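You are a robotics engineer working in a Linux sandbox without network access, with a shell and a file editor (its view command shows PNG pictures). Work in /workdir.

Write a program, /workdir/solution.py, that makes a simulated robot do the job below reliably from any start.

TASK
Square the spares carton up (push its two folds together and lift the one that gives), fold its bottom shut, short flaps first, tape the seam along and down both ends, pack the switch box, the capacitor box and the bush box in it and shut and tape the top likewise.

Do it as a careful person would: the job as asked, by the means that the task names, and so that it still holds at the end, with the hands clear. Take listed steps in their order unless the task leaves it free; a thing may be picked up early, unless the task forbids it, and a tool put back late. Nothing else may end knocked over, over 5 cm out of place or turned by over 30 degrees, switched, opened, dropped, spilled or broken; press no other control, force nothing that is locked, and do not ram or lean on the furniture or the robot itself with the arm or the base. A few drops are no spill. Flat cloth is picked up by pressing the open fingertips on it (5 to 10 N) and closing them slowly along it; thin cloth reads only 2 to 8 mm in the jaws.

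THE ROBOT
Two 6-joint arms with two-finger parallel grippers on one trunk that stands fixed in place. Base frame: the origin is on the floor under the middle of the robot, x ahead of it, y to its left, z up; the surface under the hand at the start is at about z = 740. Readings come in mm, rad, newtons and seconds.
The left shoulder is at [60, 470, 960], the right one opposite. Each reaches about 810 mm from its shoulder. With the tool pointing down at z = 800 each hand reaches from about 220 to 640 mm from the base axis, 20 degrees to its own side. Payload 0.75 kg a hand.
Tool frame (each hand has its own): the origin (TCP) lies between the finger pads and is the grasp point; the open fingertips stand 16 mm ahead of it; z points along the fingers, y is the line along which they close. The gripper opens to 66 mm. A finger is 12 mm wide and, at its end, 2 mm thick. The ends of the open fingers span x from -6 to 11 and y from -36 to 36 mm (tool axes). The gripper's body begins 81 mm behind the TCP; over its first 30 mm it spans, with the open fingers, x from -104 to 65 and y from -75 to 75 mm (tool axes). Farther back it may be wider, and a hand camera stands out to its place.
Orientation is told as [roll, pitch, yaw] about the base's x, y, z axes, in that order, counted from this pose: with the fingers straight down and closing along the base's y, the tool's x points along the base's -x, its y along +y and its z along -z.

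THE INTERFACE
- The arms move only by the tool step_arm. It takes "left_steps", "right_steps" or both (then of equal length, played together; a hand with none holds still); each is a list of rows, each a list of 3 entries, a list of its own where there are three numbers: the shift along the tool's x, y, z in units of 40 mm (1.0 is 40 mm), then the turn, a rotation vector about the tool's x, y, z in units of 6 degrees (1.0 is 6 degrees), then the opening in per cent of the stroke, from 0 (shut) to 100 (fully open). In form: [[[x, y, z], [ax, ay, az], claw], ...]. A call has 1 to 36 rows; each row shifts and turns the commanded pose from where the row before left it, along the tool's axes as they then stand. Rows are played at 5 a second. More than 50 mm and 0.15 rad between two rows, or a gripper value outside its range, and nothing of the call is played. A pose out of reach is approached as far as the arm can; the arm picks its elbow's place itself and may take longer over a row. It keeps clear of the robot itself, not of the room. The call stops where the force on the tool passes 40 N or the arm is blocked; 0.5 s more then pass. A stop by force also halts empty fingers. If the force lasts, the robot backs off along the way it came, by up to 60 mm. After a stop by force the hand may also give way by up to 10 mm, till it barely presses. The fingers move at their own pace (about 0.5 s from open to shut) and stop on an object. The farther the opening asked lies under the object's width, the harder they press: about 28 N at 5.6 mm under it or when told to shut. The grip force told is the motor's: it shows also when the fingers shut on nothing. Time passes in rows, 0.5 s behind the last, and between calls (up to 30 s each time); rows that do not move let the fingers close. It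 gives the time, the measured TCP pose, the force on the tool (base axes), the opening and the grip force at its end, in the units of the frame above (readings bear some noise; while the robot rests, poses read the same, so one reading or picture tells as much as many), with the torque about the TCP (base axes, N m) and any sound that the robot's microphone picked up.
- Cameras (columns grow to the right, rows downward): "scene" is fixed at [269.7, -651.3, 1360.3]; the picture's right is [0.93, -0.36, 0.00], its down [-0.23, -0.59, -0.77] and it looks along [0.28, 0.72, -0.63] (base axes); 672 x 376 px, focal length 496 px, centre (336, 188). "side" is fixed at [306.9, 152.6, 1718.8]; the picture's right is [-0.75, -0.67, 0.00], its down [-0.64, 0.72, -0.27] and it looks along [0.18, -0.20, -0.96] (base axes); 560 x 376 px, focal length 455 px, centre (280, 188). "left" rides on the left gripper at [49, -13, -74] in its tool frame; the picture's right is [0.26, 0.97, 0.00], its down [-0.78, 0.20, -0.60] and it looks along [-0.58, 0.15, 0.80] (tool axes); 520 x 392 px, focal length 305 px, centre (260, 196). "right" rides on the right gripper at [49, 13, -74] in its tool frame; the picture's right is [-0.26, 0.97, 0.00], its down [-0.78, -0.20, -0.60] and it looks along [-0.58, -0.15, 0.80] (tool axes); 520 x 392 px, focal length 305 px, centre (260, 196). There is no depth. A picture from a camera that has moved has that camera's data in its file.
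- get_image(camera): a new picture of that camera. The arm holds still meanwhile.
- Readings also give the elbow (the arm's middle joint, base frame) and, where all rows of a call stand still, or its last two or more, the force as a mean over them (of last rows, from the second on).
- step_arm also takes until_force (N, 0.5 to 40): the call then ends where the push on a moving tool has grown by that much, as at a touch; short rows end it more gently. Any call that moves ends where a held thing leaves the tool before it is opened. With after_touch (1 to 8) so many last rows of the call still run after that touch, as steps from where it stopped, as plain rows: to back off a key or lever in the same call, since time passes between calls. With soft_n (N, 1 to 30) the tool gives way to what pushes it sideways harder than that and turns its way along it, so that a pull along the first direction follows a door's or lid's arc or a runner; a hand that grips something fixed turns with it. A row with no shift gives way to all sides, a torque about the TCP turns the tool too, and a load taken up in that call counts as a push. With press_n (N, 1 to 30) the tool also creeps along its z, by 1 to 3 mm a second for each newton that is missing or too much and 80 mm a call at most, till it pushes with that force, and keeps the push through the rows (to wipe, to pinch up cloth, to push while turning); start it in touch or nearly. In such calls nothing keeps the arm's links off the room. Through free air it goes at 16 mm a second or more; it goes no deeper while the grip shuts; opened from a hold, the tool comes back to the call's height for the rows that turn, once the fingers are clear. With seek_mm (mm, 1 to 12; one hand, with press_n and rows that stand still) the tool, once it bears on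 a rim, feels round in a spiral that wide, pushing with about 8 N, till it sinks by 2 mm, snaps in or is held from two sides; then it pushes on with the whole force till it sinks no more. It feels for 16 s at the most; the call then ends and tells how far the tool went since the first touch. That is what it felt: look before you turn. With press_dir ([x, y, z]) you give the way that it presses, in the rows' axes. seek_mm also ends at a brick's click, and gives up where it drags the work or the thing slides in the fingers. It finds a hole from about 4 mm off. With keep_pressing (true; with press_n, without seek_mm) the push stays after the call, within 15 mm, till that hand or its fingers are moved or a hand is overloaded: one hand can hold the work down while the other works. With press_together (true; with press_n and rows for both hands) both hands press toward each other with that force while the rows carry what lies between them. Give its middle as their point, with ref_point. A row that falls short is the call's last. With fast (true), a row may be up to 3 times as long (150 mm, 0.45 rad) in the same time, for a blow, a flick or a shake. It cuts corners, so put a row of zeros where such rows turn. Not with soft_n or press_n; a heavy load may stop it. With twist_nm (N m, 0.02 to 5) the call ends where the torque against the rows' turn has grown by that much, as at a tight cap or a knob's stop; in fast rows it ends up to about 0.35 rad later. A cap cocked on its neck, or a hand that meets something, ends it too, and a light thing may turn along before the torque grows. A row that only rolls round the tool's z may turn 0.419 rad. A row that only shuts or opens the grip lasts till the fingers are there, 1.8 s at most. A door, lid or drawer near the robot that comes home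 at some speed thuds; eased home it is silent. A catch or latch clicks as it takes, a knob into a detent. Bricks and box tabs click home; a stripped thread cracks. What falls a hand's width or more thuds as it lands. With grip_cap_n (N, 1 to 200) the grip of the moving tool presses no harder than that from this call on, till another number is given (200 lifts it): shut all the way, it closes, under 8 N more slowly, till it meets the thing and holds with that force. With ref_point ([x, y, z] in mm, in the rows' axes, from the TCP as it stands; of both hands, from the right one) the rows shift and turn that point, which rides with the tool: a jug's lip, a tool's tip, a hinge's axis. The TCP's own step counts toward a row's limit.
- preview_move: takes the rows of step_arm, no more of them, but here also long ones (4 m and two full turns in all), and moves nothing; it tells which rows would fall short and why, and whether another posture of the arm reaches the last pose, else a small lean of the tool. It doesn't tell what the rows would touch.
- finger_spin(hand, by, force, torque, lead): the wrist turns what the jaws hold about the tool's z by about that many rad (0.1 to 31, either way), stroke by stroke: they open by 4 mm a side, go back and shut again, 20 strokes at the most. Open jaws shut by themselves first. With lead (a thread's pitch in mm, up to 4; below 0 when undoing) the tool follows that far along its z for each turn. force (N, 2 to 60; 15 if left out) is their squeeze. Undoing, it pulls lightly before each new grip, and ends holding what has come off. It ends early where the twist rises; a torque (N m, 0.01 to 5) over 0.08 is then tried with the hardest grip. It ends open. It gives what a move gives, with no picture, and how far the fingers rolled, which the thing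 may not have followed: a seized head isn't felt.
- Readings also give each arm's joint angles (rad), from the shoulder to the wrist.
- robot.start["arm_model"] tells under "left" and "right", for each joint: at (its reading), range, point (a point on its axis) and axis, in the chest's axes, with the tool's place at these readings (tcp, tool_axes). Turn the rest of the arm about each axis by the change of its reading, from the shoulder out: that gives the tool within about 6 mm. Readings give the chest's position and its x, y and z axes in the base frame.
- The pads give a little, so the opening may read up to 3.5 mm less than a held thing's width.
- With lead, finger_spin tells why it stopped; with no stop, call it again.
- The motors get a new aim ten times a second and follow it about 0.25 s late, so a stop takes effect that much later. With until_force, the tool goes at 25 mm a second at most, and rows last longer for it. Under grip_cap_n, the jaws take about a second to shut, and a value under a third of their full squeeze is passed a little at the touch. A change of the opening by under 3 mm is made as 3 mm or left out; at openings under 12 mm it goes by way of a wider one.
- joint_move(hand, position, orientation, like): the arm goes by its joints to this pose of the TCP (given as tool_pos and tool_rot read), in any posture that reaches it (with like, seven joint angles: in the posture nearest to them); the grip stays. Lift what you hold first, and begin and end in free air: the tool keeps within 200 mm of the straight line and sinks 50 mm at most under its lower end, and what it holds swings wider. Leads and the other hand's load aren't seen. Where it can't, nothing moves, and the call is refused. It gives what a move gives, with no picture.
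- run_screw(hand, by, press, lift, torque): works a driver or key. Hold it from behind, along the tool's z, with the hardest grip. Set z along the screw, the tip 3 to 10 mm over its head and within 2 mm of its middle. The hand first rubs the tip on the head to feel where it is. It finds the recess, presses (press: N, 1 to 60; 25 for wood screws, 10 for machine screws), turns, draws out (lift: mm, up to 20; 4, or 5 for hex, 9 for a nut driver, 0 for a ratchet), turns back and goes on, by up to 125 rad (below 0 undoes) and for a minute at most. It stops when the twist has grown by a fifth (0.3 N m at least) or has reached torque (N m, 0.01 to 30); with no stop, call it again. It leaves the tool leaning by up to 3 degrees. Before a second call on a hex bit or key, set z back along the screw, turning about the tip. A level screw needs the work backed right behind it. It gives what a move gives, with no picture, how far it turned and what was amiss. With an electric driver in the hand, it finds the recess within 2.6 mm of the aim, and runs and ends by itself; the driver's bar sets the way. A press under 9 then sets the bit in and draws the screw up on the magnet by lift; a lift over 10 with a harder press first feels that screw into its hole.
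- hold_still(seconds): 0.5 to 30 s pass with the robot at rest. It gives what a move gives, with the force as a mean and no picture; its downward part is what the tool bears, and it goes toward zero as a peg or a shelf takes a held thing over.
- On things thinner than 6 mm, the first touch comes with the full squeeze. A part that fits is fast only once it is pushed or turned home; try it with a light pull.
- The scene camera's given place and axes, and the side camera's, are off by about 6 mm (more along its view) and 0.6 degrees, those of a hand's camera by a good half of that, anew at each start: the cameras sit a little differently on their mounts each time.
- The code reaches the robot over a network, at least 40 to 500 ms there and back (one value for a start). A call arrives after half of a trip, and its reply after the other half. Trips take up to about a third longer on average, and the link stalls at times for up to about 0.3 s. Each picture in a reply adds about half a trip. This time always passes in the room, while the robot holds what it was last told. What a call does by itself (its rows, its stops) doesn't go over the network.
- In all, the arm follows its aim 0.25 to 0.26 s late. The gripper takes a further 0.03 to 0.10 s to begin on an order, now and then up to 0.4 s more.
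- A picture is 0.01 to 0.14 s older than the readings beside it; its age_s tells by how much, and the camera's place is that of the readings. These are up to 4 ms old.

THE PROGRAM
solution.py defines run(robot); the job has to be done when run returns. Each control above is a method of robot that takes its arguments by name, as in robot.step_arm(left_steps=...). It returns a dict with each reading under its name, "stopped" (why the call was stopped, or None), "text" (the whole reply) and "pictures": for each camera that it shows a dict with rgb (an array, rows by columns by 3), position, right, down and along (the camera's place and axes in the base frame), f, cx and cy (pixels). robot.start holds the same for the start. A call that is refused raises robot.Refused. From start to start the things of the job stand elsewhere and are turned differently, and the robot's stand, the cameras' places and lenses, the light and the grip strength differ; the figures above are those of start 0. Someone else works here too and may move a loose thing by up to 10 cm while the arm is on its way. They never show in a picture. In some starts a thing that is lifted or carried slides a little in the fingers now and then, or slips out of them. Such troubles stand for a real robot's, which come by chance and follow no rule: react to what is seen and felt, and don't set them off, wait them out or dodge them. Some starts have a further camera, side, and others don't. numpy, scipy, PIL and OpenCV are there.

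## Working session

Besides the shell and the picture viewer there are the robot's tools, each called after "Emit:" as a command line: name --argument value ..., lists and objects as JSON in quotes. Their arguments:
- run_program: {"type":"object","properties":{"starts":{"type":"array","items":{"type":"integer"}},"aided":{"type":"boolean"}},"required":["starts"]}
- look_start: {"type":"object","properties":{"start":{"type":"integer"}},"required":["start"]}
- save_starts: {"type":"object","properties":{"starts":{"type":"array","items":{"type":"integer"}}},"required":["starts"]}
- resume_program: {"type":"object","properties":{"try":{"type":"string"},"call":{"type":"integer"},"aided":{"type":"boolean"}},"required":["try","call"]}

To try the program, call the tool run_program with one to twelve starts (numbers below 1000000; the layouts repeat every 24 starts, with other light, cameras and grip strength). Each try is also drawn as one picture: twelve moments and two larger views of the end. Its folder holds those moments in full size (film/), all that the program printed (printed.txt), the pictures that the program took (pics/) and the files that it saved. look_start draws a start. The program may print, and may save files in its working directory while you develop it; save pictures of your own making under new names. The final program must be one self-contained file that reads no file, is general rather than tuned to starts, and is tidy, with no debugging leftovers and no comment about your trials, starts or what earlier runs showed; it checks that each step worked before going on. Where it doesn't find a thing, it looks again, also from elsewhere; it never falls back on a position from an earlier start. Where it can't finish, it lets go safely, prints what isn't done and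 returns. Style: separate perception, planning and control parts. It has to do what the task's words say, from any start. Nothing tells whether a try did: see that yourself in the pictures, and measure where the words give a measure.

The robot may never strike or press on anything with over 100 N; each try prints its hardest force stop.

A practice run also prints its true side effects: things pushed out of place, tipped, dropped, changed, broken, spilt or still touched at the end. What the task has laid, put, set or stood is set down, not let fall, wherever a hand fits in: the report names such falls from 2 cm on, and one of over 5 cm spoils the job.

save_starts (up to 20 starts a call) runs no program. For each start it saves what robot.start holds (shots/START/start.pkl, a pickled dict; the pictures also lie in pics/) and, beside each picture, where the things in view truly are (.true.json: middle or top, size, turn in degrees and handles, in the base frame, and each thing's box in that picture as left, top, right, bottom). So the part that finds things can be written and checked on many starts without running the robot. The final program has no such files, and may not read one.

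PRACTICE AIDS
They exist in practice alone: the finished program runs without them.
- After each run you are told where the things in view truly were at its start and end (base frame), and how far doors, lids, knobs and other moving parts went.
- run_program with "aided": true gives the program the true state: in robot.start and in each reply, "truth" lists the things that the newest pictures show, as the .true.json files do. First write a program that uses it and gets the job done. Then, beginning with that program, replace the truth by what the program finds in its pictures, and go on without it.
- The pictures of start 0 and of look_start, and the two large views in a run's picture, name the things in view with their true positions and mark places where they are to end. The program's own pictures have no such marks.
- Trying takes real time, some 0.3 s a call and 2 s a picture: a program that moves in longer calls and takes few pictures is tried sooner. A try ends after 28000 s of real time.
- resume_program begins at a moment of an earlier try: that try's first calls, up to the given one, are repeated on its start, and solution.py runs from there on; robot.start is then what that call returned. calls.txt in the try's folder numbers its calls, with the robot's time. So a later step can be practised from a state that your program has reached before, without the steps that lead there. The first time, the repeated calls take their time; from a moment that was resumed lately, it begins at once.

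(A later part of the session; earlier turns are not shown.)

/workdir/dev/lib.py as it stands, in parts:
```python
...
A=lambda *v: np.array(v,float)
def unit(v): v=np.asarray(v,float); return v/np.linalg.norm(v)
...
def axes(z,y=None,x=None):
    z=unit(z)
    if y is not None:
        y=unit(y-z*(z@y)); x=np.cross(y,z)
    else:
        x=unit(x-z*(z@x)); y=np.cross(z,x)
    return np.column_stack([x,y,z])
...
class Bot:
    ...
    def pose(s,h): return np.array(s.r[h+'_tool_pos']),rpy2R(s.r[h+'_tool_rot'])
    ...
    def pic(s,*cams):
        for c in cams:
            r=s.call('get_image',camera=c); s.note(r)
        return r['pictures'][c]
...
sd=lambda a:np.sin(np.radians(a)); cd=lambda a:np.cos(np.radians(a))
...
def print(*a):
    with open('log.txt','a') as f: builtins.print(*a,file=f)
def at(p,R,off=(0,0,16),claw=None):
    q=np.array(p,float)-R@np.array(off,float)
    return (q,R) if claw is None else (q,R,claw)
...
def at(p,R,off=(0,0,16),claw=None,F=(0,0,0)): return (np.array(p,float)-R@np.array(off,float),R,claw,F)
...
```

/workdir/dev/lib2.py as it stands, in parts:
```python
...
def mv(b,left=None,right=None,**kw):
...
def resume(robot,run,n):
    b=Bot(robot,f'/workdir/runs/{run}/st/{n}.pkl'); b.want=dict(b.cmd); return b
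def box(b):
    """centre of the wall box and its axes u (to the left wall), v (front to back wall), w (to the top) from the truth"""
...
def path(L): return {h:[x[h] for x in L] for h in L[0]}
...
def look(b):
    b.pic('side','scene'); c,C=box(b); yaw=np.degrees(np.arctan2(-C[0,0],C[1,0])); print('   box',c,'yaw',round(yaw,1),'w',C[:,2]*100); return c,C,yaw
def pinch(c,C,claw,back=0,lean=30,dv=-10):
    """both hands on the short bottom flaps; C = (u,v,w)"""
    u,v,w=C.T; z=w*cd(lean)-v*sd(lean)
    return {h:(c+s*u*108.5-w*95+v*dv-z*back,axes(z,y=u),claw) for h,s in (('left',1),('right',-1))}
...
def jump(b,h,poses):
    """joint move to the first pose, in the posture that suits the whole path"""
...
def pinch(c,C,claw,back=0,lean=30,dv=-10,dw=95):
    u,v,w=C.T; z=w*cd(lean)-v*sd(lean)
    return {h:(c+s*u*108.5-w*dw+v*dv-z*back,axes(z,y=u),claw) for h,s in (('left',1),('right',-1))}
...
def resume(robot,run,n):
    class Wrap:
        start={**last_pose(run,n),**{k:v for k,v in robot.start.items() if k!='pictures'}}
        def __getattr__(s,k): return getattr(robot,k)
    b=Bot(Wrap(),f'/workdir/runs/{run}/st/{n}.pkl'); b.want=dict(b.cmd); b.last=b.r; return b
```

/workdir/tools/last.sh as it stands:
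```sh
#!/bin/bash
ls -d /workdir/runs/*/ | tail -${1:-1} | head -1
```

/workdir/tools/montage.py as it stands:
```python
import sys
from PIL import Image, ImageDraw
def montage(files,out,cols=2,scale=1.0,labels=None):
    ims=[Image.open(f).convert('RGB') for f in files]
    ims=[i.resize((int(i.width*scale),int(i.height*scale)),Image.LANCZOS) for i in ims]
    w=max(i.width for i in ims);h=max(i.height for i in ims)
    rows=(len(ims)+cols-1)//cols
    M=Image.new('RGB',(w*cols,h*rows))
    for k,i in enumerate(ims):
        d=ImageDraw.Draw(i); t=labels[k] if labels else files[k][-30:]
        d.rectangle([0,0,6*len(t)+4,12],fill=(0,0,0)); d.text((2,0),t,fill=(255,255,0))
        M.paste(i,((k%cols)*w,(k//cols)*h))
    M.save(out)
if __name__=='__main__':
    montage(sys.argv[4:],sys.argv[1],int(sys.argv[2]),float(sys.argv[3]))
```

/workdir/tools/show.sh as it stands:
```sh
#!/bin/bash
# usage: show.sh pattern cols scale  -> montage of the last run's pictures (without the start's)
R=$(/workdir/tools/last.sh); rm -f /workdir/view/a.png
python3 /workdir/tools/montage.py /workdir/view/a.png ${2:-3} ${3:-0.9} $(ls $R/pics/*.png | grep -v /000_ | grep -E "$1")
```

View /workdir/view/a.png

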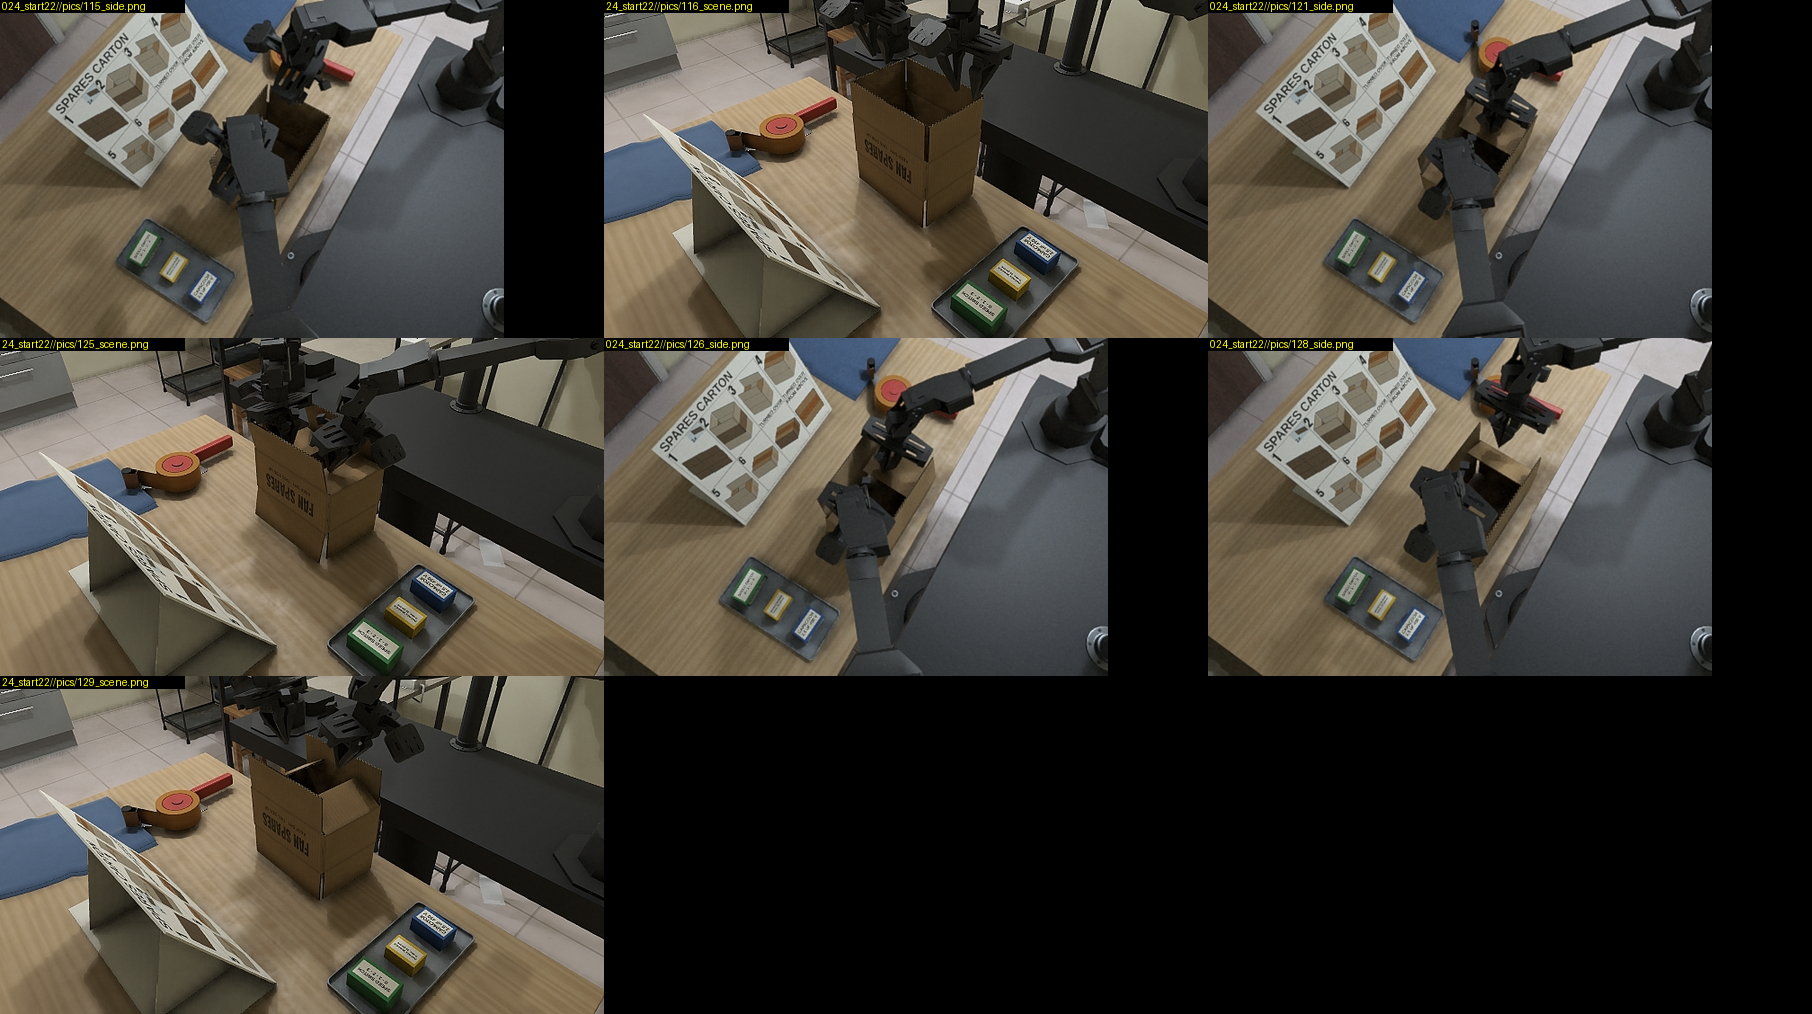

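```bash
cd /workdir; python3 -c "
from PIL import Image
R='runs/024_start22/pics/'
a=Image.open(R+'125_scene.png').crop((240,20,480,200)).resize((960,720),Image.LANCZOS)
b=Image.open(R+'126_side.png').crop((220,60,400,240)).resize((720,720),Image.LANCZOS)
o=Image.new('RGB',(1680,720)); o.paste(a,(0,0)); o.paste(b,(960,0))
import numpy as np
o=Image.fromarray((255*(np.array(o)/255)**0.6).astype('uint8')); o.save('view/a.png')"
```

```text
(no output)
```

View /workdir/view/a.png

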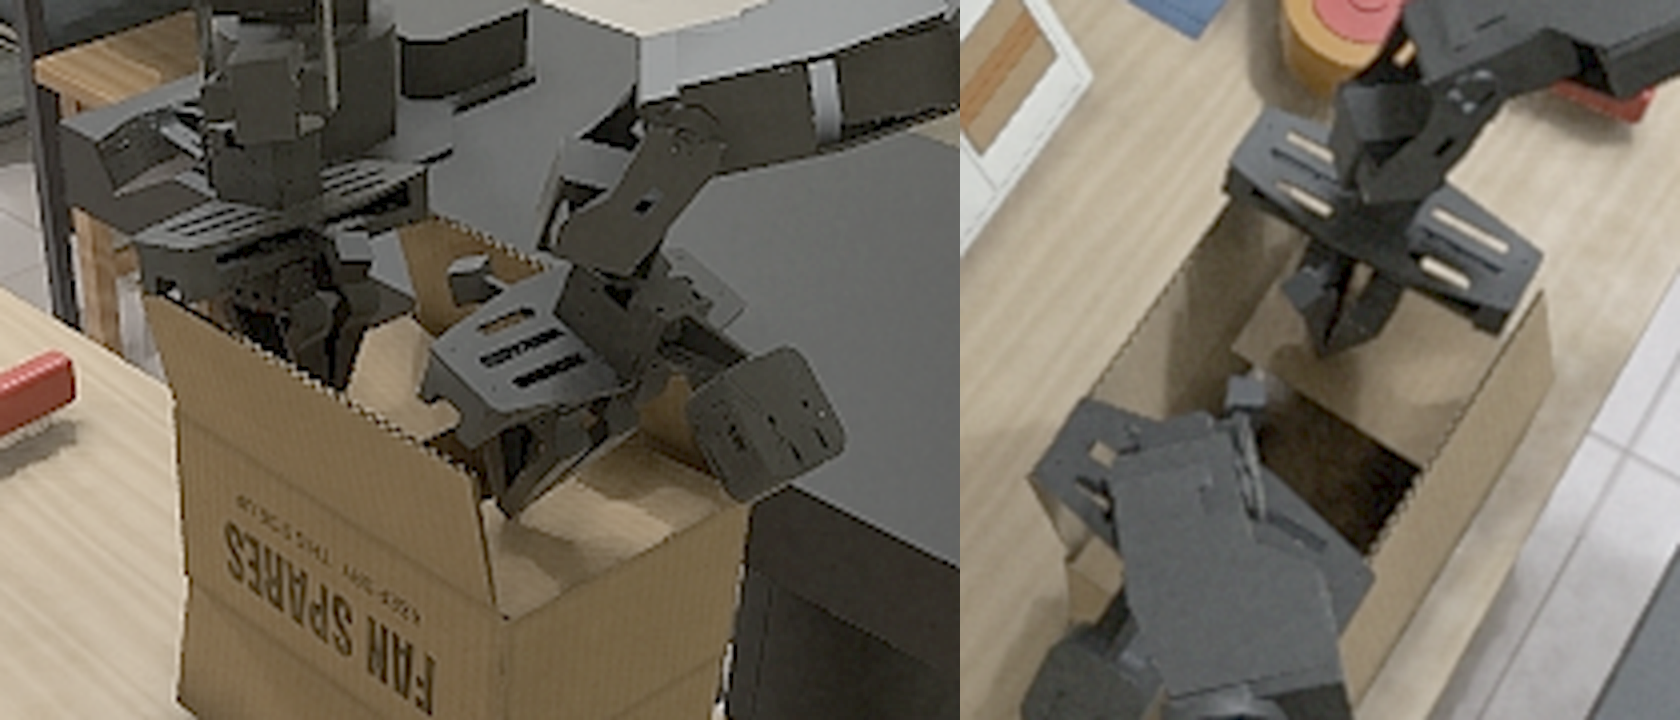

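```bash
cd /workdir
cat > dev/shape.py <<'EOF'
import numpy as np
def block(x0,x1,y0,y1,z0,z1,st=8):
    g=[np.linspace(a,b,max(2,int(abs(b-a)/st)+2)) for a,b in ((x0,x1),(y0,y1),(z0,z1))]
    P=np.stack(np.meshgrid(*g),-1).reshape(-1,3)
    return P[np.any([(P[:,i]==g[i][0])|(P[:,i]==g[i][-1]) for i in range(3)],0)]
def body(h):
    cy=-13 if h=='left' else 13
    return np.vstack([block(-20,20,-75,75,-111,-81),block(-20,20,-50,50,-140,-111),block(-25,25,-30,30,-215,-140),block(-110,-60,-22,22,-138,-85),block(-62,-20,-20,20,-150,-112),block(35,65,cy-12,cy+12,-95,-70)])
def fingers(gap=0):
    P=[]
    for z in np.linspace(16,-81,14):
        k=(16-z)/97
        for x in (-6-16*k,6+16*k):
            for y in (gap/2+2+26*k,-(gap/2+2+26*k)): P.append((x,y,z))
    return np.array(P)
def boxdist(P,lo,hi):
    d=np.maximum(np.array(lo)-P,P-np.array(hi)); return (np.linalg.norm(np.maximum(d,0),axis=1)+np.minimum(d.max(1),0)).min()
EOF
cat > /tmp/o.py <<'EOF'
import sys; sys.path.insert(0,'/workdir/dev')
from lib2 import *; from shape import *
import builtins
u,v=Y,X; res=[]
B=body('left'); F=fingers()
for psi in range(-180,180,10):
  best=None
  for lu in (0,8,15,22,30):
    for lv in (-20,-10,0,10,20):
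      for vt in (-40,-30,-20,-10,0,10,20,30,40):
        R=axes(-Z-u*np.tan(np.radians(lu))-v*np.tan(np.radians(lv)),x=-u*cd(psi)+v*sd(psi))
        tip=u*(108.5-54*sd(135))+v*vt+Z*(908+54*cd(135))
        P=(np.vstack([B,F])-A(0,0,16))@R.T+tip
        c=min(boxdist(P,(72,-110,800),(75,110,987)),boxdist(P,(-75,-110,800),(-72,110,987)))
        inner=P[:,1].min()
        Pf=(F[8:]-A(0,0,16))@R.T+tip
        hg=((Pf-(u*108.5+908*Z))@unit(Z-u))[Pf[:,2]<930].min()
        sc=min(c,inner+10,hg+18)
        if best is None or sc>best[0]: best=(round(sc),psi,lu,lv,vt,round(c),round(inner),round(hg))
  builtins.print(best)
EOF
cd /tmp; python3 o.py
```

```text
(2, -180, 30, 0, 10, 2, 26, -4)
(2, -170, 30, 10, -10, 2, 23, -6)
(10, -160, 30, -10, 30, 10, 25, -6)
(6, -150, 22, -10, 30, 6, 10, -4)
(5, -140, 30, -20, 40, 5, 38, -8)
(6, -130, 15, -20, 40, 6, 13, -2)
(7, -120, 30, 0, 40, 7, 53, -8)
(7, -110, 30, 0, 40, 7, 52, -7)
(8, -100, 8, 0, 30, 8, 7, 3)
(8, -90, 30, -10, 40, 8, 52, -3)
(12, -80, 30, -10, 40, 12, 51, -4)
(12, -70, 30, -10, 20, 13, 51, -6)
(12, -60, 22, -20, 40, 12, 37, -2)
(16, -50, 15, -20, 30, 16, 28, -1)
(14, -40, 22, -20, 20, 14, 38, -4)
(12, -30, 30, 10, -40, 13, 54, -6)
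(10, -20, 30, 10, -30, 10, 52, -6)
(2, -10, 30, 0, -10, 2, 54, -5)
(2, 0, 30, 0, 10, 2, 57, -4)
(2, 10, 30, 10, -10, 2, 58, -6)
(10, 20, 30, -10, 30, 10, 61, -6)
(6, 30, 22, 0, 10, 6, 52, -4)
(7, 40, 30, 20, -30, 7, 62, -10)
(8, 50, 30, 10, -20, 8, 57, -9)
(11, 60, 22, 20, -40, 11, 37, -2)
(12, 70, 30, 10, -30, 13, 51, -6)
(12, 80, 30, 10, -40, 12, 51, -4)
(8, 90, 30, 0, -40, 8, 54, -2)
(8, 100, 8, 0, -30, 8, 7, 3)
(7, 110, 30, 0, -40, 7, 52, -7)
(7, 120, 30, 0, -40, 7, 53, -8)
(6, 130, 15, 20, -40, 6, 13, -2)
(5, 140, 30, 20, -40, 5, 38, -8)
(6, 150, 22, 10, -30, 6, 10, -4)
(10, 160, 30, 10, -30, 10, 25, -6)
(2, 170, 30, 0, -10, 2, 24, -5)
```

```bash
cd /workdir; cat > dev/flaps.py <<'EOF'
from lib2 import *
H=(('left',1),('right',-1))
def frame(b,see=True):
    c,C=look(b)[:2] if see else box(b); u=unit(C[:,0]*A(1,1,0)); return A(c[0],c[1],c[2]+48),u,np.cross(u,Z)
def hand(u,s,t): return axes(-s*u*sd(t)-Z*cd(t),x=-s*u)
def longp(fr,s,a,r=60,F=0,du=32,t=22,claw=0,side=0,down=0):
    """F>0 pushes inward, F<0 outward"""
    top,u,v=fr; n=-s*v*cd(a)-Z*sd(a); p=top+s*v*(73.5-r*sd(a))+Z*r*cd(a)+s*du*u-np.sign(F)*3*n
    f=n*F; f=f+(f@v)*u*du/(73.5-r*sd(a))*(a<40)*0.7
    return at(p+side*v,hand(u,s,t),claw=claw,F=f-down*Z)
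def shortp(fr,s,a,r=54,F=0):
    top,u,v=fr; hinge=top-4*Z+s*u*108.5; n=-s*u*cd(a)-Z*sd(a)
    return at(hinge-s*u*r*sd(a)+Z*r*cd(a)-5*n,hand(u,s,20 if a<80 else 14),claw=0,F=n*F)
def both(b,W,i0=0,i1=None,**k): return b.mv(**{h:W[h][i0:i1] for h in W},**k)
EOF
cat > solution.py <<'EOF'
import sys; sys.path.insert(0,'/workdir/dev')
from flaps import *
def run(robot):
    b=resume(robot,'018_start22',86)
    b.mv(**{h:(b.pose(h)[0]+25*Z,b.pose(h)[1],60) for h,s in H})
    fr=frame(b)
    W={h:[longp(fr,s,12,120),longp(fr,s,20,64),longp(fr,s,0,60,-3)]+[longp(fr,s,a,58,-8) for a in range(-15,-91,-15)] for h,s in H}
    for h,s in H: b.jump(h,W[h])
    both(b,W,1,2); both(b,W,2,6,mm=10,hold=1); both(b,W,6,mm=10,hold=1); b.pic('scene')
    b.mv(**{h:[longp(fr,s,-45,62),longp(fr,s,-10,125)] for h,s in H},mm=15,hold=1)
    fr=frame(b)
    W={h:[shortp(fr,s,-25,120),shortp(fr,s,-25,62),shortp(fr,s,0,58,3)]+[shortp(fr,s,a,54,7) for a in range(15,136,15)] for h,s in H}
    both(b,W,0,2); both(b,W,2,9,mm=10,hold=1); both(b,W,9,mm=10,hold=1)
    b.mv(**{h:shortp(fr,s,145,50,10) for h,s in H},mm=10,hold=1); b.pic('scene')
    b.mv(**{h:[shortp(fr,s,100),shortp(fr,s,20,125)] for h,s in H},mm=15,hold=1)
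    fr=frame(b)
EOF
python3 tools/dry.py 018_start22 86
```

```text
   UNREACH left [ 318.2   -6.7 1035.8] 1 [1.1 0.9 0.3 0.1 2.  1.9]
#87 Q jump left [ 1.   0.8  0.5 -0.1  1.5 -3. ] margin -0.09 took 0.0 None
#90 Q jump right [0.6 0.4 1.2 0.4 1.7 1.5] margin 0.54 took 0.0 None
#91 #92    UNREACH left [436.8  -5.6 983.6] 34 [ 0.9  0.7  0.9 -0.   1.2 -3. ]
   UNREACH left [447.3   4.1 978.6] 37 [ 0.9  0.7  0.9 -0.   1.2 -3.1]
   UNREACH left [456.5  12.5 970. ] 41 [ 0.9  0.7  0.9 -0.   1.2 -3.1]
#93    UNREACH left [463.7  19.2 958.4] 45 [ 0.8  0.7  1.  -0.   1.1 -3.1]
   UNREACH left [468.5  23.6 944.7] 49 [ 0.8  0.7  1.  -0.   1.1 -3.1]
   UNREACH left [470.5  25.5 929.8] 53 [ 0.8  0.7  1.  -0.   1.  -3.1]
#94    UNREACH left [460.1  15.9 970.7] 40 [ 0.9  0.7  0.9 -0.   1.2 -3.1]
   UNREACH left [ 443.9    0.9 1049.9] 7 [ 0.9  0.7  0.5 -0.   1.5 -3.1]
#96 #99 #100 #101 #102 #104 
```

Emit:
resume_program --try "018_start22" --call 86 --aided true

```text
start 22: the program ran to its end; ended at 268 s after 20 calls; force stops 0; side effects: none; picture: runs/025_start22/film.png
truly, at the start (base frame, mm): spares carton middle [452.0, 30.0, 742.0], turned -90.0 degrees; switch box middle [537.0, 285.0, 762.0], turned -87.0 degrees; spares carton inside top [410.0, 30.0, 818.0], turned -90.0 degrees; capacitor box middle [367.0, 285.0, 761.0], turned -93.0 degrees; bush box middle [452.0, 285.0, 759.0], turned -90.0 degrees; spares tray middle [452.0, 285.0, 746.0], turned -90.0 degrees; spares carton back bottom flap middle [366.0, -120.0, 751.0], turned to 0.0 degrees (shut 90.0, open 0.0); spares carton front bottom flap middle [366.0, 30.0, 742.0], turned to 0.0 degrees (shut 90.0, open 0.0); spares carton left bottom flap middle [370.0, 65.0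, 748.0], turned to 0.0 degrees (shut 90.0, open 0.0); spares carton back wall middle [452.0, -120.0, 751.0], turned to 178.0 degrees (shut 90.0, open 0.0); spares carton left wall middle [452.0, 65.0, 748.0], turned to 2.0 degrees (shut 90.0, open 0.0); spares carton back top flap middle [539.0, -120.0, 751.0], turned to 0.0 degrees (shut 90.0, open 0.0); spares carton front top flap middle [539.0, 30.0, 742.0], turned to 0.0 degrees (shut 90.0, open 0.0); spares carton left top flap middle [535.0, 65.0, 748.0], turned to 0.0 degrees (shut 90.0, open 0.0); leaflet middle [742.0, -45.0, 873.0], turned -90.0 degrees; red tape gun middle [472.0, -375.0, 769.0], turned 0.0 degrees
truly, at the end (base frame, mm): spares carton middle [335.0, -158.0, 864.0], turned -60.0 degrees; switch box middle [537.0, 285.0, 762.0], turned -87.0 degrees; capacitor box middle [367.0, 285.0, 761.0], turned -93.0 degrees; bush box middle [452.0, 285.0, 759.0], turned -90.0 degrees; spares carton right bottom flap middle [457.0, -216.0, 946.0], turned to -1.3 degrees (shut 90.0, open 0.0); spares carton left bottom flap middle [345.0, -21.0, 946.0], turned to -1.3 degrees (shut 90.0, open 0.0); spares carton right wall middle [457.0, -216.0, 864.0], turned to 90.7 degrees (shut 90.0, open 0.0); spares carton back bottom flap middle [471.0, -77.0, 950.0], turned to -7.8 degrees (shut 90.0, open 0.0); spares carton front bottom flap middle [320.0, -167.0, 946.0], turned to -27.5 degrees (shut 90.0, open 0.0); spares carton left wall middle [345.0, -22.0, 864.0], turned to 90.7 degrees (shut 90.0, open 0.0); spares carton back wall middle [467.0, -79.0, 864.0], turned to 89.3 degrees (shut 90.0, open 0.0); spares carton right top flap middle [457.0, -216.0, 782.0], turned to 0.2 degrees (shut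 90.0, open 0.0); spares carton front top flap middle [335.0, -158.0, 778.0], turned to 0.5 degrees (shut 90.0, open 0.0); spares carton back top flap middle [467.0, -80.0, 778.0], turned to 0.6 degrees (shut 90.0, open 0.0); spares carton left top flap middle [345.0, -22.0, 782.0], turned to -0.2 degrees (shut 90.0, open 0.0); red tape gun middle [472.0, -384.0, 770.0], turned 3.0 degrees
truly, parts that move: spares carton back bottom flap turns from 90 (shut) to 0 (open) degrees: 0 at the start, -21 to 0 on the way, -7.8 at the end; spares carton front bottom flap turns from 90 (shut) to 0 (open) degrees: 0 at the start, -58.3 to 1.2 on the way, -27.5 at the end; spares carton left bottom flap turns from 90 (shut) to 0 (open) degrees: 0 at the start, -1.5 to 0 on the way, -1.3 at the end; spares carton back wall turns from 90 (shut) to 0 (open) degrees: 178 at the start, 75.4 to 178 on the way, 89.3 at the end; spares carton left wall turns from 90 (shut) to 0 (open) degrees: 2 at the start, 2 to 104.6 on the way, 90.7 at the end; spares carton back top flap turns from 90 (shut) to 0 (open) degrees: 0 at the start, 0 to 0.6 on the way, 0.6 at the end; spares carton front top flap turns from 90 (shut) to 0 (open) degrees: 0 at the start, 0 to 0.5 on the way, 0.5 at the end; spares carton left top flap turns from 90 (shut) to 0 (open) degrees: 0 at the start, -0.2 to 0 on the way, -0.2 at the end
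```

```bash
cd /workdir; cat $(tools/last.sh)/log.txt; tools/show.sh 'scene' 3 0.8
```

```text
   UNREACH left [ 319.1   -6.3 1035.8] 1 [1.1 0.8 0.3 0.1 2.  1.9]
#87 |l [ 319   -6 1044] e[0 0 8] F[-2  3 -1] |r [ 473 -164 1037] e[-1 -1  3] F[-6 -4 -3] || [345, -148, 864] y-46 t90 w90.2 B[1 0 -1 1] T[3 1 -0 0]
   box [400.5 -94.3 864. ] yaw 44.0 w [   0.3    0.3 -100. ]
Q jump left [ 1.   0.8  0.4 -0.1  1.5 -3. ] margin -0.05 took 5.0 None
#90 |l [ 407  -35 1037] e[-2 -2 -7] F[ 2 -2  1] || [345, -148, 864] y-46 t90 w90.2 B[1 0 -1 1] T[3 1 -0 0]
Q jump right [0.6 0.4 1.2 0.4 1.7 1.4] margin 0.53 took 2.1 None
#91 |r [ 393 -153 1038] e[ 1  2 -6] F[4 3 1] || [345, -148, 864] y-46 t90 w90.2 B[1 0 -1 1] T[3 1 -0 0]
#92 |l [409 -34 978] e[-3 -3 -8] F[ 5 -8  1] |r [ 389 -155  984] e[-1  2 -3] F[4 2 1] || [345, -148, 864] y-46 t90 w90.2 B[1 0 -1 1] T[3 1 -0 0]
   UNREACH left [445.9   2.5 978.5] 36 [ 0.9  0.7  0.9 -0.   1.2 -3. ]
   UNREACH left [454.9  11.1 969.9] 40 [ 0.9  0.7  0.9 -0.   1.2 -3.1]
#93 |l [445   2 966] e[-10 -10  -4] F[-2 -8  6] |r [ 346 -197  968] e[ 0  3 -2] F[6 8 4] || [342, -152, 864] y-57 t90 w101.9 B[-35 -21 -1 1] T[3 -0 -0 0]
   UNREACH left [462.   18.  958.4] 45 [ 0.8  0.7  1.  -0.   1.1 -3.1]
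   UNREACH left [466.7  22.5 944.7] 49 [ 0.8  0.7  1.  -0.   1.1 -3.1]
   UNREACH left [468.7  24.4 929.8] 54 [ 0.8  0.7  1.  -0.   1.  -3.1]
   SHORT out of reach, approached as far as the arm can: row 2 (row 2: joint 6 at its end (1 is at the shoulder); short by 7.0 mm and 0.017 rad) of 7
#94 |l [447   4 960] e[-21 -21  30] F[-3 -7  7] |r [ 338 -202  955] e[ 6 11 25] F[5 7 4] || [346, -150, 864] y-60 t90 w104.6 B[-58 -20 -1 1] T[3 0 -0 0]
   UNREACH left [458.5  14.6 970.6] 40 [ 0.9  0.7  0.9 -0.   1.2 -3.1]
   UNREACH left [ 442.6   -0.8 1049.9] 7 [ 0.9  0.7  0.5 -0.   1.5 -3. ]
#96 |l [ 442   -2 1061] e[-1 -1 11] F[-4  4 -2] |r [ 359 -191 1049] e[ 1 -3 -1] F[-3 -3 -2] || [342, -145, 864] y-67 t90 w100.2 B[-28 -8 -1 1] T[3 0 -0 0]
   box [ 406. -103.  864.] yaw 26.3 w [   0.    0. -100.]
   SHORT out of reach, approached as far as the arm can: row 2 (row 2: joint 6 at its end (1 is at the shoulder); short by 10.0 mm and 0.035 rad) of 9
#99 |l [ 412    8 1039] e[ 70 -18  62] F[ 3 -4  0] |r [ 396 -211 1044] e[-74  22  67] F[-4 -1 -1] || [342, -145, 864] y-67 t90 w100.2 B[-28 -8 -1 1] T[0 0 -0 0]
   UNREACH left [370.8 -31.9 964.8] 49 [1.  0.6 1.  0.  1.2 3. ]
   UNREACH left [375.1 -40.5 954.4] 44 [1.  0.7 1.  0.  1.2 3. ]
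   UNREACH left [378.  -46.4 941.8] 41 [1.  0.7 0.9 0.  1.2 3. ]
   UNREACH left [380.1 -50.7 928.5] 20 [1.  0.8 0.7 0.  1.3 3. ]
   SHORT out of reach, approached as far as the arm can: row 2 (row 2: joint 6 at its end (1 is at the shoulder); short by 8.0 mm and 0.035 rad) of 23
#100 |l [ 407    5 1036] e[ 27  56 107] F[ 4 -6  2] |r [ 407 -207 1031] e[-25 -52 102] F[-3 -1 -1] || [342, -145, 864] y-67 t90 w100.2 B[-28 -8 -1 1] T[0 0 -0 0]
   UNREACH left [379.9 -50.2 914.4] 24 [1.  0.8 0.8 0.  1.3 3. ]
   UNREACH left [378.  -46.4 900.9] 31 [1.  0.8 0.8 0.  1.2 3. ]
   UNREACH left [374.7 -39.7 888.9] 41 [1.  0.8 0.9 0.  1.2 3. ]
   SHORT out of reach, approached as far as the arm can: row 4 (row 4: joint 6 at its end (1 is at the shoulder); short by 9.0 mm and 0.017 rad) of 20
#101 |l [ 401   -6 1021] e[ 26  34 132] F[-4  5 -1] |r [ 420 -197 1002] e[-18 -31 113] F[0 0 1] || [342, -145, 864] y-67 t90 w100.2 B[-28 -8 -1 1] T[0 0 -0 0]
   UNREACH left [370.7 -31.7 885.4] 51 [1.  0.7 1.  0.  1.1 3. ]
   SHORT out of reach, approached as far as the arm can: row 5 (row 5: joint 6 at its end (1 is at the shoulder); short by 9.0 mm and 0.017 rad) of 14
#102 |l [397 -15 988] e[ 26  16 102] F[1 1 1] |r [ 433 -197  957] e[ -8 -23  72] F[1 0 2] || [336, -158, 867] y-60 t90 w91.6 B[-28 -8 -1 -2] T[0 0 -0 0]
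   UNREACH left [380.1 -50.7 919.1] 22 [1.  0.8 0.7 0.  1.3 3. ]
   UNREACH left [ 372.3  -35.  1042.2] 15 [1.  0.7 0.6 0.  1.5 3. ]
   SHORT out of reach, approached as far as the arm can: row 2 (row 2: joint 6 at its end (1 is at the shoulder); short by 10.0 mm and 0.035 rad) of 14
#104 |l [395 -26 975] e[ 22   9 -67] F[-3  4 -1] |r [ 430 -178  937] e[  -9   -7 -105] F[-2 -2  0] || [335, -158, 864] y-60 t90 w90.7 B[-28 -8 -1 -1] T[0 1 -0 0]
   box [ 401.  -118.8  864. ] yaw 30.3 w [   0.    0. -100.]
```

```bash
cd /workdir; python3 - <<'EOF'
s=open('dev/flaps.py').read()
s=s.replace("def hand(u,s,t): return axes(-s*u*sd(t)-Z*cd(t),x=-s*u)","PSI={1:-25,-1:0}\ndef hand(u,s,t): return axes(-s*u*sd(t)-Z*cd(t),x=rot(Z,PSI[s])@(-s*u))")
s=s.replace("du=32,t=22","du=0,t=25")
open('dev/flaps.py','w').write(s)
s=open('solution.py').read()
s=s.replace("b.mv(**{h:(b.pose(h)[0]+25*Z,b.pose(h)[1],60) for h,s in H})","b.mv(**{h:(b.pose(h)[0]+10*Z,b.pose(h)[1],60) for h,s in H})").replace("longp(fr,s,12,120)","longp(fr,s,8,112)")
open('solution.py','w').write(s)
EOF
python3 tools/dry.py 018_start22 86
```

```text
#87 Q jump left [ 1.   0.9  0.2 -0.1  1.6  2.8] margin -0.16 took 0.0 None
#90 Q jump right [0.6 0.3 1.3 0.4 1.6 1.5] margin 0.61 took 0.0 None
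#91 #92 #93 #94    UNREACH left [ 465.1  -22.1 1049.6] -10 [ 0.9  0.9  0.2 -0.   1.6  2.7]
#96 #99 #100 #101 #102 #104 
```

```bash
cd /workdir; python3 - <<'EOF'
s=open('dev/flaps.py').read()
s=s.replace("hand(u,s,t),claw=claw","hand(u,s,t+(10 if s>0 else -5)),claw=claw")
open('dev/flaps.py','w').write(s)
EOF
python3 tools/dry.py 018_start22 86
```

```text
#87 Q jump left [ 1.   0.6  0.8 -0.1  1.1  2.8] margin 0.24 took 0.0 None
#90 Q jump right [0.7 0.3 1.3 0.3 1.6 1.5] margin 0.61 took 0.0 None
#91 #92 #93 #94 #96 #99 #100 #101 #102 #104 
```

Emit:
resume_program --try "018_start22" --call 86 --aided true

```text
start 22: the program ran to its end; ended at 275 s after 20 calls; force stops 0; side effects: none; picture: runs/026_start22/film.png
truly, at the start (base frame, mm): spares carton middle [452.0, 30.0, 742.0], turned -90.0 degrees; switch box middle [537.0, 285.0, 762.0], turned -87.0 degrees; spares carton inside top [410.0, 30.0, 818.0], turned -90.0 degrees; capacitor box middle [367.0, 285.0, 761.0], turned -93.0 degrees; bush box middle [452.0, 285.0, 759.0], turned -90.0 degrees; spares tray middle [452.0, 285.0, 746.0], turned -90.0 degrees; spares carton back bottom flap middle [366.0, -120.0, 751.0], turned to 0.0 degrees (shut 90.0, open 0.0); spares carton front bottom flap middle [366.0, 30.0, 742.0], turned to 0.0 degrees (shut 90.0, open 0.0); spares carton left bottom flap middle [370.0, 65.0, 748.0], turned to 0.0 degrees (shut 90.0, open 0.0); spares carton back wall middle [452.0, -120.0, 751.0], turned to 178.0 degrees (shut 90.0, open 0.0); spares carton left wall middle [452.0, 65.0, 748.0], turned to 2.0 degrees (shut 90.0, open 0.0); spares carton back top flap middle [539.0, -120.0, 751.0], turned to 0.0 degrees (shut 90.0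, open 0.0); spares carton front top flap middle [539.0, 30.0, 742.0], turned to 0.0 degrees (shut 90.0, open 0.0); spares carton left top flap middle [535.0, 65.0, 748.0], turned to 0.0 degrees (shut 90.0, open 0.0); leaflet middle [742.0, -45.0, 873.0], turned -90.0 degrees; red tape gun middle [472.0, -375.0, 769.0], turned 0.0 degrees
truly, at the end (base frame, mm): spares carton middle [306.0, -70.0, 864.0], turned -42.0 degrees; switch box middle [537.0, 285.0, 762.0], turned -87.0 degrees; capacitor box middle [367.0, 285.0, 761.0], turned -93.0 degrees; bush box middle [452.0, 285.0, 759.0], turned -90.0 degrees; spares carton right bottom flap middle [452.0, -102.0, 946.0], turned to -6.5 degrees (shut 90.0, open 0.0); spares carton front bottom flap middle [288.0, -91.0, 939.0], turned to -46.1 degrees (shut 90.0, open 0.0); spares carton left bottom flap middle [291.0, 44.0, 945.0], turned to 16.4 degrees (shut 90.0, open 0.0); spares carton back bottom flap middle [438.0, 36.0, 947.0], turned to -25.0 degrees (shut 90.0, open 0.0); spares carton right wall middle [449.0, -98.0, 864.0], turned to 80.0 degrees (shut 90.0, open 0.0); spares carton back wall middle [427.0, 24.0, 864.0], turned to 100.0 degrees (shut 90.0, open 0.0); spares carton left wall middle [284.0, 52.0, 864.0], turned to 80.0 degrees (shut 90.0, open 0.0); spares carton front top flap middle [306.0, -70.0, 778.0], turned to 0.4 degrees (shut 90.0, open 0.0); spares carton right top flap middle [449.0, -98.0, 782.0], turned to 0.2 degrees (shut 90.0, open 0.0); spares carton back top flap middle [427.0, 24.0, 778.0], turned to 1.3 degrees (shut 90.0, open 0.0); spares carton left top flap middle [284.0, 53.0, 782.0], turned to -0.2 degrees (shut 90.0, open 0.0); red tape gun middle [472.0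, -384.0, 770.0], turned 3.0 degrees
truly, parts that move: spares carton back bottom flap turns from 90 (shut) to 0 (open) degrees: 0 at the start, -51.4 to 0 on the way, -25 at the end; spares carton front bottom flap turns from 90 (shut) to 0 (open) degrees: 0 at the start, -90.9 to 1.2 on the way, -46.1 at the end; spares carton left bottom flap turns from 90 (shut) to 0 (open) degrees: 0 at the start, -1.5 to 27.3 on the way, 16.4 at the end; spares carton back wall turns from 90 (shut) to 0 (open) degrees: 178 at the start, 88.1 to 178 on the way, 100 at the end; spares carton left wall turns from 90 (shut) to 0 (open) degrees: 2 at the start, 2 to 91.9 on the way, 80 at the end; spares carton back top flap turns from 90 (shut) to 0 (open) degrees: 0 at the start, -0.3 to 4.9 on the way, 1.3 at the end; spares carton front top flap turns from 90 (shut) to 0 (open) degrees: 0 at the start, -1.8 to 0.4 on the way, 0.4 at the end; spares carton left top flap turns from 90 (shut) to 0 (open) degrees: 0 at the start, -0.2 to 0 on the way, -0.2 at the end
```

```bash
cd /workdir; cat $(tools/last.sh)/log.txt; tools/show.sh 'scene' 3 0.8
```

```text
#87 |l [ 319   -6 1024] e[0 0 3] F[-4  7 -3] |r [ 474 -163 1021] e[ 0 -1  2] F[-6 -4 -3] || [345, -148, 864] y-46 t90 w90.2 B[1 0 -1 1] T[3 1 -0 0]
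   box [400.5 -94.3 864. ] yaw 44.0 w [   0.3    0.3 -100. ]
Q jump left [ 1.   0.6  0.8 -0.1  1.1  2.8] margin 0.2 took 2.3 None
#90 |l [ 434  -50 1027] e[-1 -2 -9] F[ 4 -6  2] || [345, -148, 864] y-46 t90 w90.2 B[1 0 -1 1] T[3 1 -0 0]
Q jump right [0.7 0.3 1.3 0.3 1.6 1.5] margin 0.6 took 2.1 None
#91 |r [ 366 -139 1034] e[ 4 -1 -4] F[4 3 1] || [345, -148, 864] y-46 t90 w90.2 B[1 0 -1 1] T[3 1 -0 0]
#92 |l [435 -50 981] e[ 3  1 -4] F[ 4 -5  1] |r [ 369 -135  993] e[ 1 -1  6] F[1 0 2] || [345, -148, 864] y-46 t90 w90.2 B[1 0 -1 1] T[3 1 -0 0]
#93 |l [474 -13 963] e[-1 -3 -5] F[ 0 -7  5] |r [ 323 -174  967] e[ 0  2 -3] F[6 6 5] || [340, -151, 864] y-48 t90 w91.9 B[-42 -39 -1 1] T[3 -0 -0 0]
#94 |l [473 -14 940] e[-15 -18  12] F[-2 -3 14] |r [ 311 -187  932] e[1 2 2] F[1 2 6] || [346, -147, 864] y-48 t90 w91.9 B[-90 -51 -0 1] T[3 5 -0 0]
#96 |l [ 465  -19 1044] e[ 3  3 -4] F[-3  4 -2] |r [ 336 -167 1051] e[ 1 -3  0] F[-3 -3 -2] || [352, -137, 864] y-46 t90 w89.2 B[-46 -25 -2 1] T[3 2 -0 0]
   box [408. -84. 864.] yaw 44.0 w [   0.    0. -100.]
   UNREACH left [ 290.4   37.7 1029.7] 109 [ 1.1  0.2  1.4 -0.1  1.2  3. ]
   UNREACH left [307.5  20.1 977.1] 113 [ 1.1  0.3  1.4 -0.1  1.   3. ]
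   UNREACH right [ 525.6 -205.7 1029.7] -7 [0.4 0.9 0.2 0.4 2.1 1.4]
   SHORT out of reach, approached as far as the arm can: row 8 (row 8: the arm is stretched; short by 11.0 mm and 0.0 rad) of 11
#99 |l [ 294   35 1025] e[-14  15  48] F[ 3 -4  0] |r [ 513 -203 1032] e[  4 -15  55] F[-3  0  1] || [352, -137, 864] y-46 t90 w89.2 B[-46 -25 -2 1] T[-0 2 -0 0]
#100 |l [364 -40 920] e[-4  2 -9] F[-4  6  0] |r [ 440 -128  914] e[ -8  -2 -14] F[5 4 0] || [306, -71, 864] y-43 t90 w80.1 B[-46 -25 17 2] T[-0 2 -0 0]
#101 |l [356 -30 876] e[ -3   3 -13] F[ 2 -4  3] |r [ 456 -140  898] e[-1 -5  9] F[-1  1 10] || [307, -70, 864] y-43 t90 w80.1 B[-46 -25 27 -9] T[-2 3 -0 0]
#102 |l [352 -25 881] e[-1  2 -4] F[ 6 -5  8] |r [ 469 -157  892] e[  6 -16   7] F[-1  0  7] || [307, -70, 864] y-43 t90 w80.1 B[-46 -25 20 -26] T[-2 3 -0 0]
#104 |l [ 359  -28 1031] e[  4   2 -11] F[ 1 -2 -1] |r [ 449 -135 1047] e[-12   4   5] F[0 0 1] || [306, -70, 864] y-42 t90 w80.0 B[-46 -25 16 -6] T[0 1 -0 0]
   box [367.3 -23.5 864. ] yaw 45.0 w [   0.6   -0.2 -100. ]
```

```bash
cd /workdir; for r in 012 013 014 015 016; do echo == $r; ls runs/${r}_start22/pics/*.png | xargs -n1 basename | tr '\n' ' '; echo; done; cat runs/015_start22/solution.py; cat runs/015_start22/log.txt | cut -c1-220
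```

```text
== 012
000_left.png 000_right.png 000_scene.png 000_side.png 003_right.png 007_right.png 008_scene.png 010_right.png 011_scene.png 014_right.png 015_scene.png 
== 013
000_left.png 000_right.png 000_scene.png 000_side.png 006_scene.png 009_right.png 010_scene.png 011_left.png 014_right.png 015_scene.png 016_left.png 018_scene.png 019_left.png 025_scene.png 026_left.png 
== 014
029_left.png 031_scene.png 032_left.png 034_scene.png 035_left.png 041_scene.png 042_left.png 044_scene.png 045_left.png 
== 015
030_left.png 032_scene.png 035_left.png 042_scene.png 043_left.png 045_scene.png 046_left.png 
== 016
093_side.png 094_scene.png 098_scene.png 100_scene.png 103_side.png 104_scene.png 
import sys; sys.path.insert(0,'/workdir/dev')
from lib import *
def run(robot):
    b=Bot(robot,'/workdir/runs/013_start22/st/23.pkl'); b.want=dict(b.cmd)
    beta=54
    H=dict(T=axes(A(cd(beta),0,-sd(beta)),y=Y),t=A(-192,36,-2))   # tool in gun frame
    def tool(o,G,claw=None,F=(0,0,0)): return (o+G@H['t'],G@H['T'],claw,F)
    def cal(G):
        o,G1=gun(b,G); p,R=b.want['right']; H['t']=G1.T@(p-o); H['T']=G1.T@R
    use=lambda phi:np.column_stack([A(sd(phi),0,-cd(phi)),A(cd(phi),0,sd(phi)),-Y])
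    G=use(5)
    RL=axes(A(0.1,-0.65,-0.6),x=A(0,0,-1))
    b.mv(right=[tool(A(400,-280,810),G),tool(A(550,-120,790),G)],left=(A(460,20,840),RL,100),hold=1)
    b.pic('scene');cal(G)
    b.mv(right=tool(A(550,-120,775),G),hold=1); cal(G)
    b.mv(right=tool(A(550,-120,764),G,F=(0,0,-12)),hold=3,mm=10); gun(b,G);b.pic('left')
    for x in (520,490,460,430):
        b.mv(right=tool(A(x,-120,764),G,F=(0,0,-12)),hold=1,mm=6); gun(b,G)
    b.pic('scene','left')
    b.mv(right=tool(A(420,-120,810),G),hold=1,mm=6); gun(b,G)
    b.pic('scene','left')
#24 |l [458  20 844] e[-2  0  4] F[-2  2  1] |r [ 569 -120  981] e[ 0 -2 -3] F[-7 -3 -5] || [452, 30, 742] y-90 t0 w2.0 B[0 0 0 -] T[0 0 0 -0]
     gun o [ 545.5 -149.2  784.4] dG [-2.9 -6.8 -1.5] tcp in gun [-196.8   35.9   -3.8] toolz [ 49.2   4.3 -86.9] tooly [-1.9 99.9  3.9] op 21.6 T [ 9.  8. -3.] snd None
#26 |r [ 569 -111  963] e[  0   3 -15] F[ 7  2 -3] || [452, 30, 743] y-90 t1 w2.0 B[0 0 0 -] T[0 0 0 -0]
     gun o [ 546.2 -110.1  764.7] dG [ 2.2  0.8 -0.8] tcp in gun [-196.3   37.1   -3.3] toolz [ 50.6   0.9 -86.3] tooly [ -1.4 100.    0.2] op 21.6 T [-5. 18.  1.] snd None
#27 |r [ 565 -117  962] e[ -5   3 -15] F[-5 -1  4] || [452, 30, 745] y-90 t2 w2.0 B[0 0 0 -] T[0 0 0 -0]
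     gun o [ 545.3 -125.8  764.2] dG [-5.1 -0.5  0. ] tcp in gun [-195.9   37.7   -4. ] toolz [ 51.1   7.6 -85.6] tooly [-1.2 99.7  8.1] op 21.6 T [18. 18. -3.] snd None
#29 |r [ 545 -125  962] e[  5  -6 -16] F[5 2 6] || [452, 30, 745] y-90 t2 w2.0 B[0 0 0 -] T[0 0 0 -0]
     gun o [ 525.1 -133.4  764.2] dG [-2.9 -0.7  0. ] tcp in gun [-195.2   37.1   -3.7] toolz [ 50.9   6.2 -85.9] tooly [-1.6 99.8  6.2] op 21.6 T [ 8.  6. -1.] snd None
#30 |r [ 515 -125  962] e[  5  -5 -16] F[4 1 5] || [452, 30, 746] y-90 t2 w2.0 B[0 0 0 -] T[0 -1 0 -0]
     gun o [ 496.6 -133.3  763.8] dG [-2.8 -0.7  0.6] tcp in gun [-195.1   37.7   -4. ] toolz [ 50.9   5.3 -85.9] tooly [-0.5 99.8  5.9] op 21.6 T [-2.  8.  3.] snd None
#31 |r [ 484 -126  961] e[  4  -6 -16] F[4 1 4] || [452, 30, 746] y-90 t2 w2.0 B[0 0 0 -] T[0 -1 0 -0]
     gun o [ 464.3 -134.8  764.2] dG [-5.1 -0.5  0. ] tcp in gun [-194.5   37.7   -4. ] toolz [ 51.5   9.4 -85.2] tooly [-1.7 99.5 10. ] op 21.6 T [-12.  15.   5.] snd None
#32 |r [ 454 -125  961] e[  3  -5 -16] F[4 1 4] || [452, 30, 746] y-90 t2 w2.0 B[-0 0 0 -] T[0 -1 0 -0]
     gun o [ 435.6 -132.3  763.8] dG [-2.8 -0.7  0.6] tcp in gun [-194.6   37.3   -3.4] toolz [ 51.3   5.3 -85.7] tooly [-0.8 99.8  5.7] op 21.6 T [ 3. 11.  2.] snd None
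#35 |r [ 443 -122 1004] e[  3  -3 -19] F[ 1  0 -7] || [452, 30, 742] y-90 t0 w2.0 B[-0 0 0 -] T[0 -1 0 -0]
     gun o [ 420.6 -130.5  806.6] dG [-3.  -0.7 -0.6] tcp in gun [-195.2   37.4   -3.7] toolz [ 51.    6.  -85.8] tooly [-1.5 99.8  6. ] op 21.6 T [ 7.  4. -4.] snd None
```

```bash
cd /workdir; python3 - <<'EOF'
from PIL import Image
import numpy as np
fs=['012_start22/pics/007_right.png','012_start22/pics/010_right.png','015_start22/pics/035_left.png','015_start22/pics/046_left.png']
o=Image.new('RGB',(1560,1176))
for i,f in enumerate(fs):
    o.paste(Image.open('runs/'+f).convert('RGB').resize((780,588),Image.LANCZOS),((i%2)*780,(i//2)*588))
o=Image.fromarray((255*(np.array(o)/255)**0.75).astype('uint8')); o.save('view/a.png')
EOF
```

```text
(no output)
```

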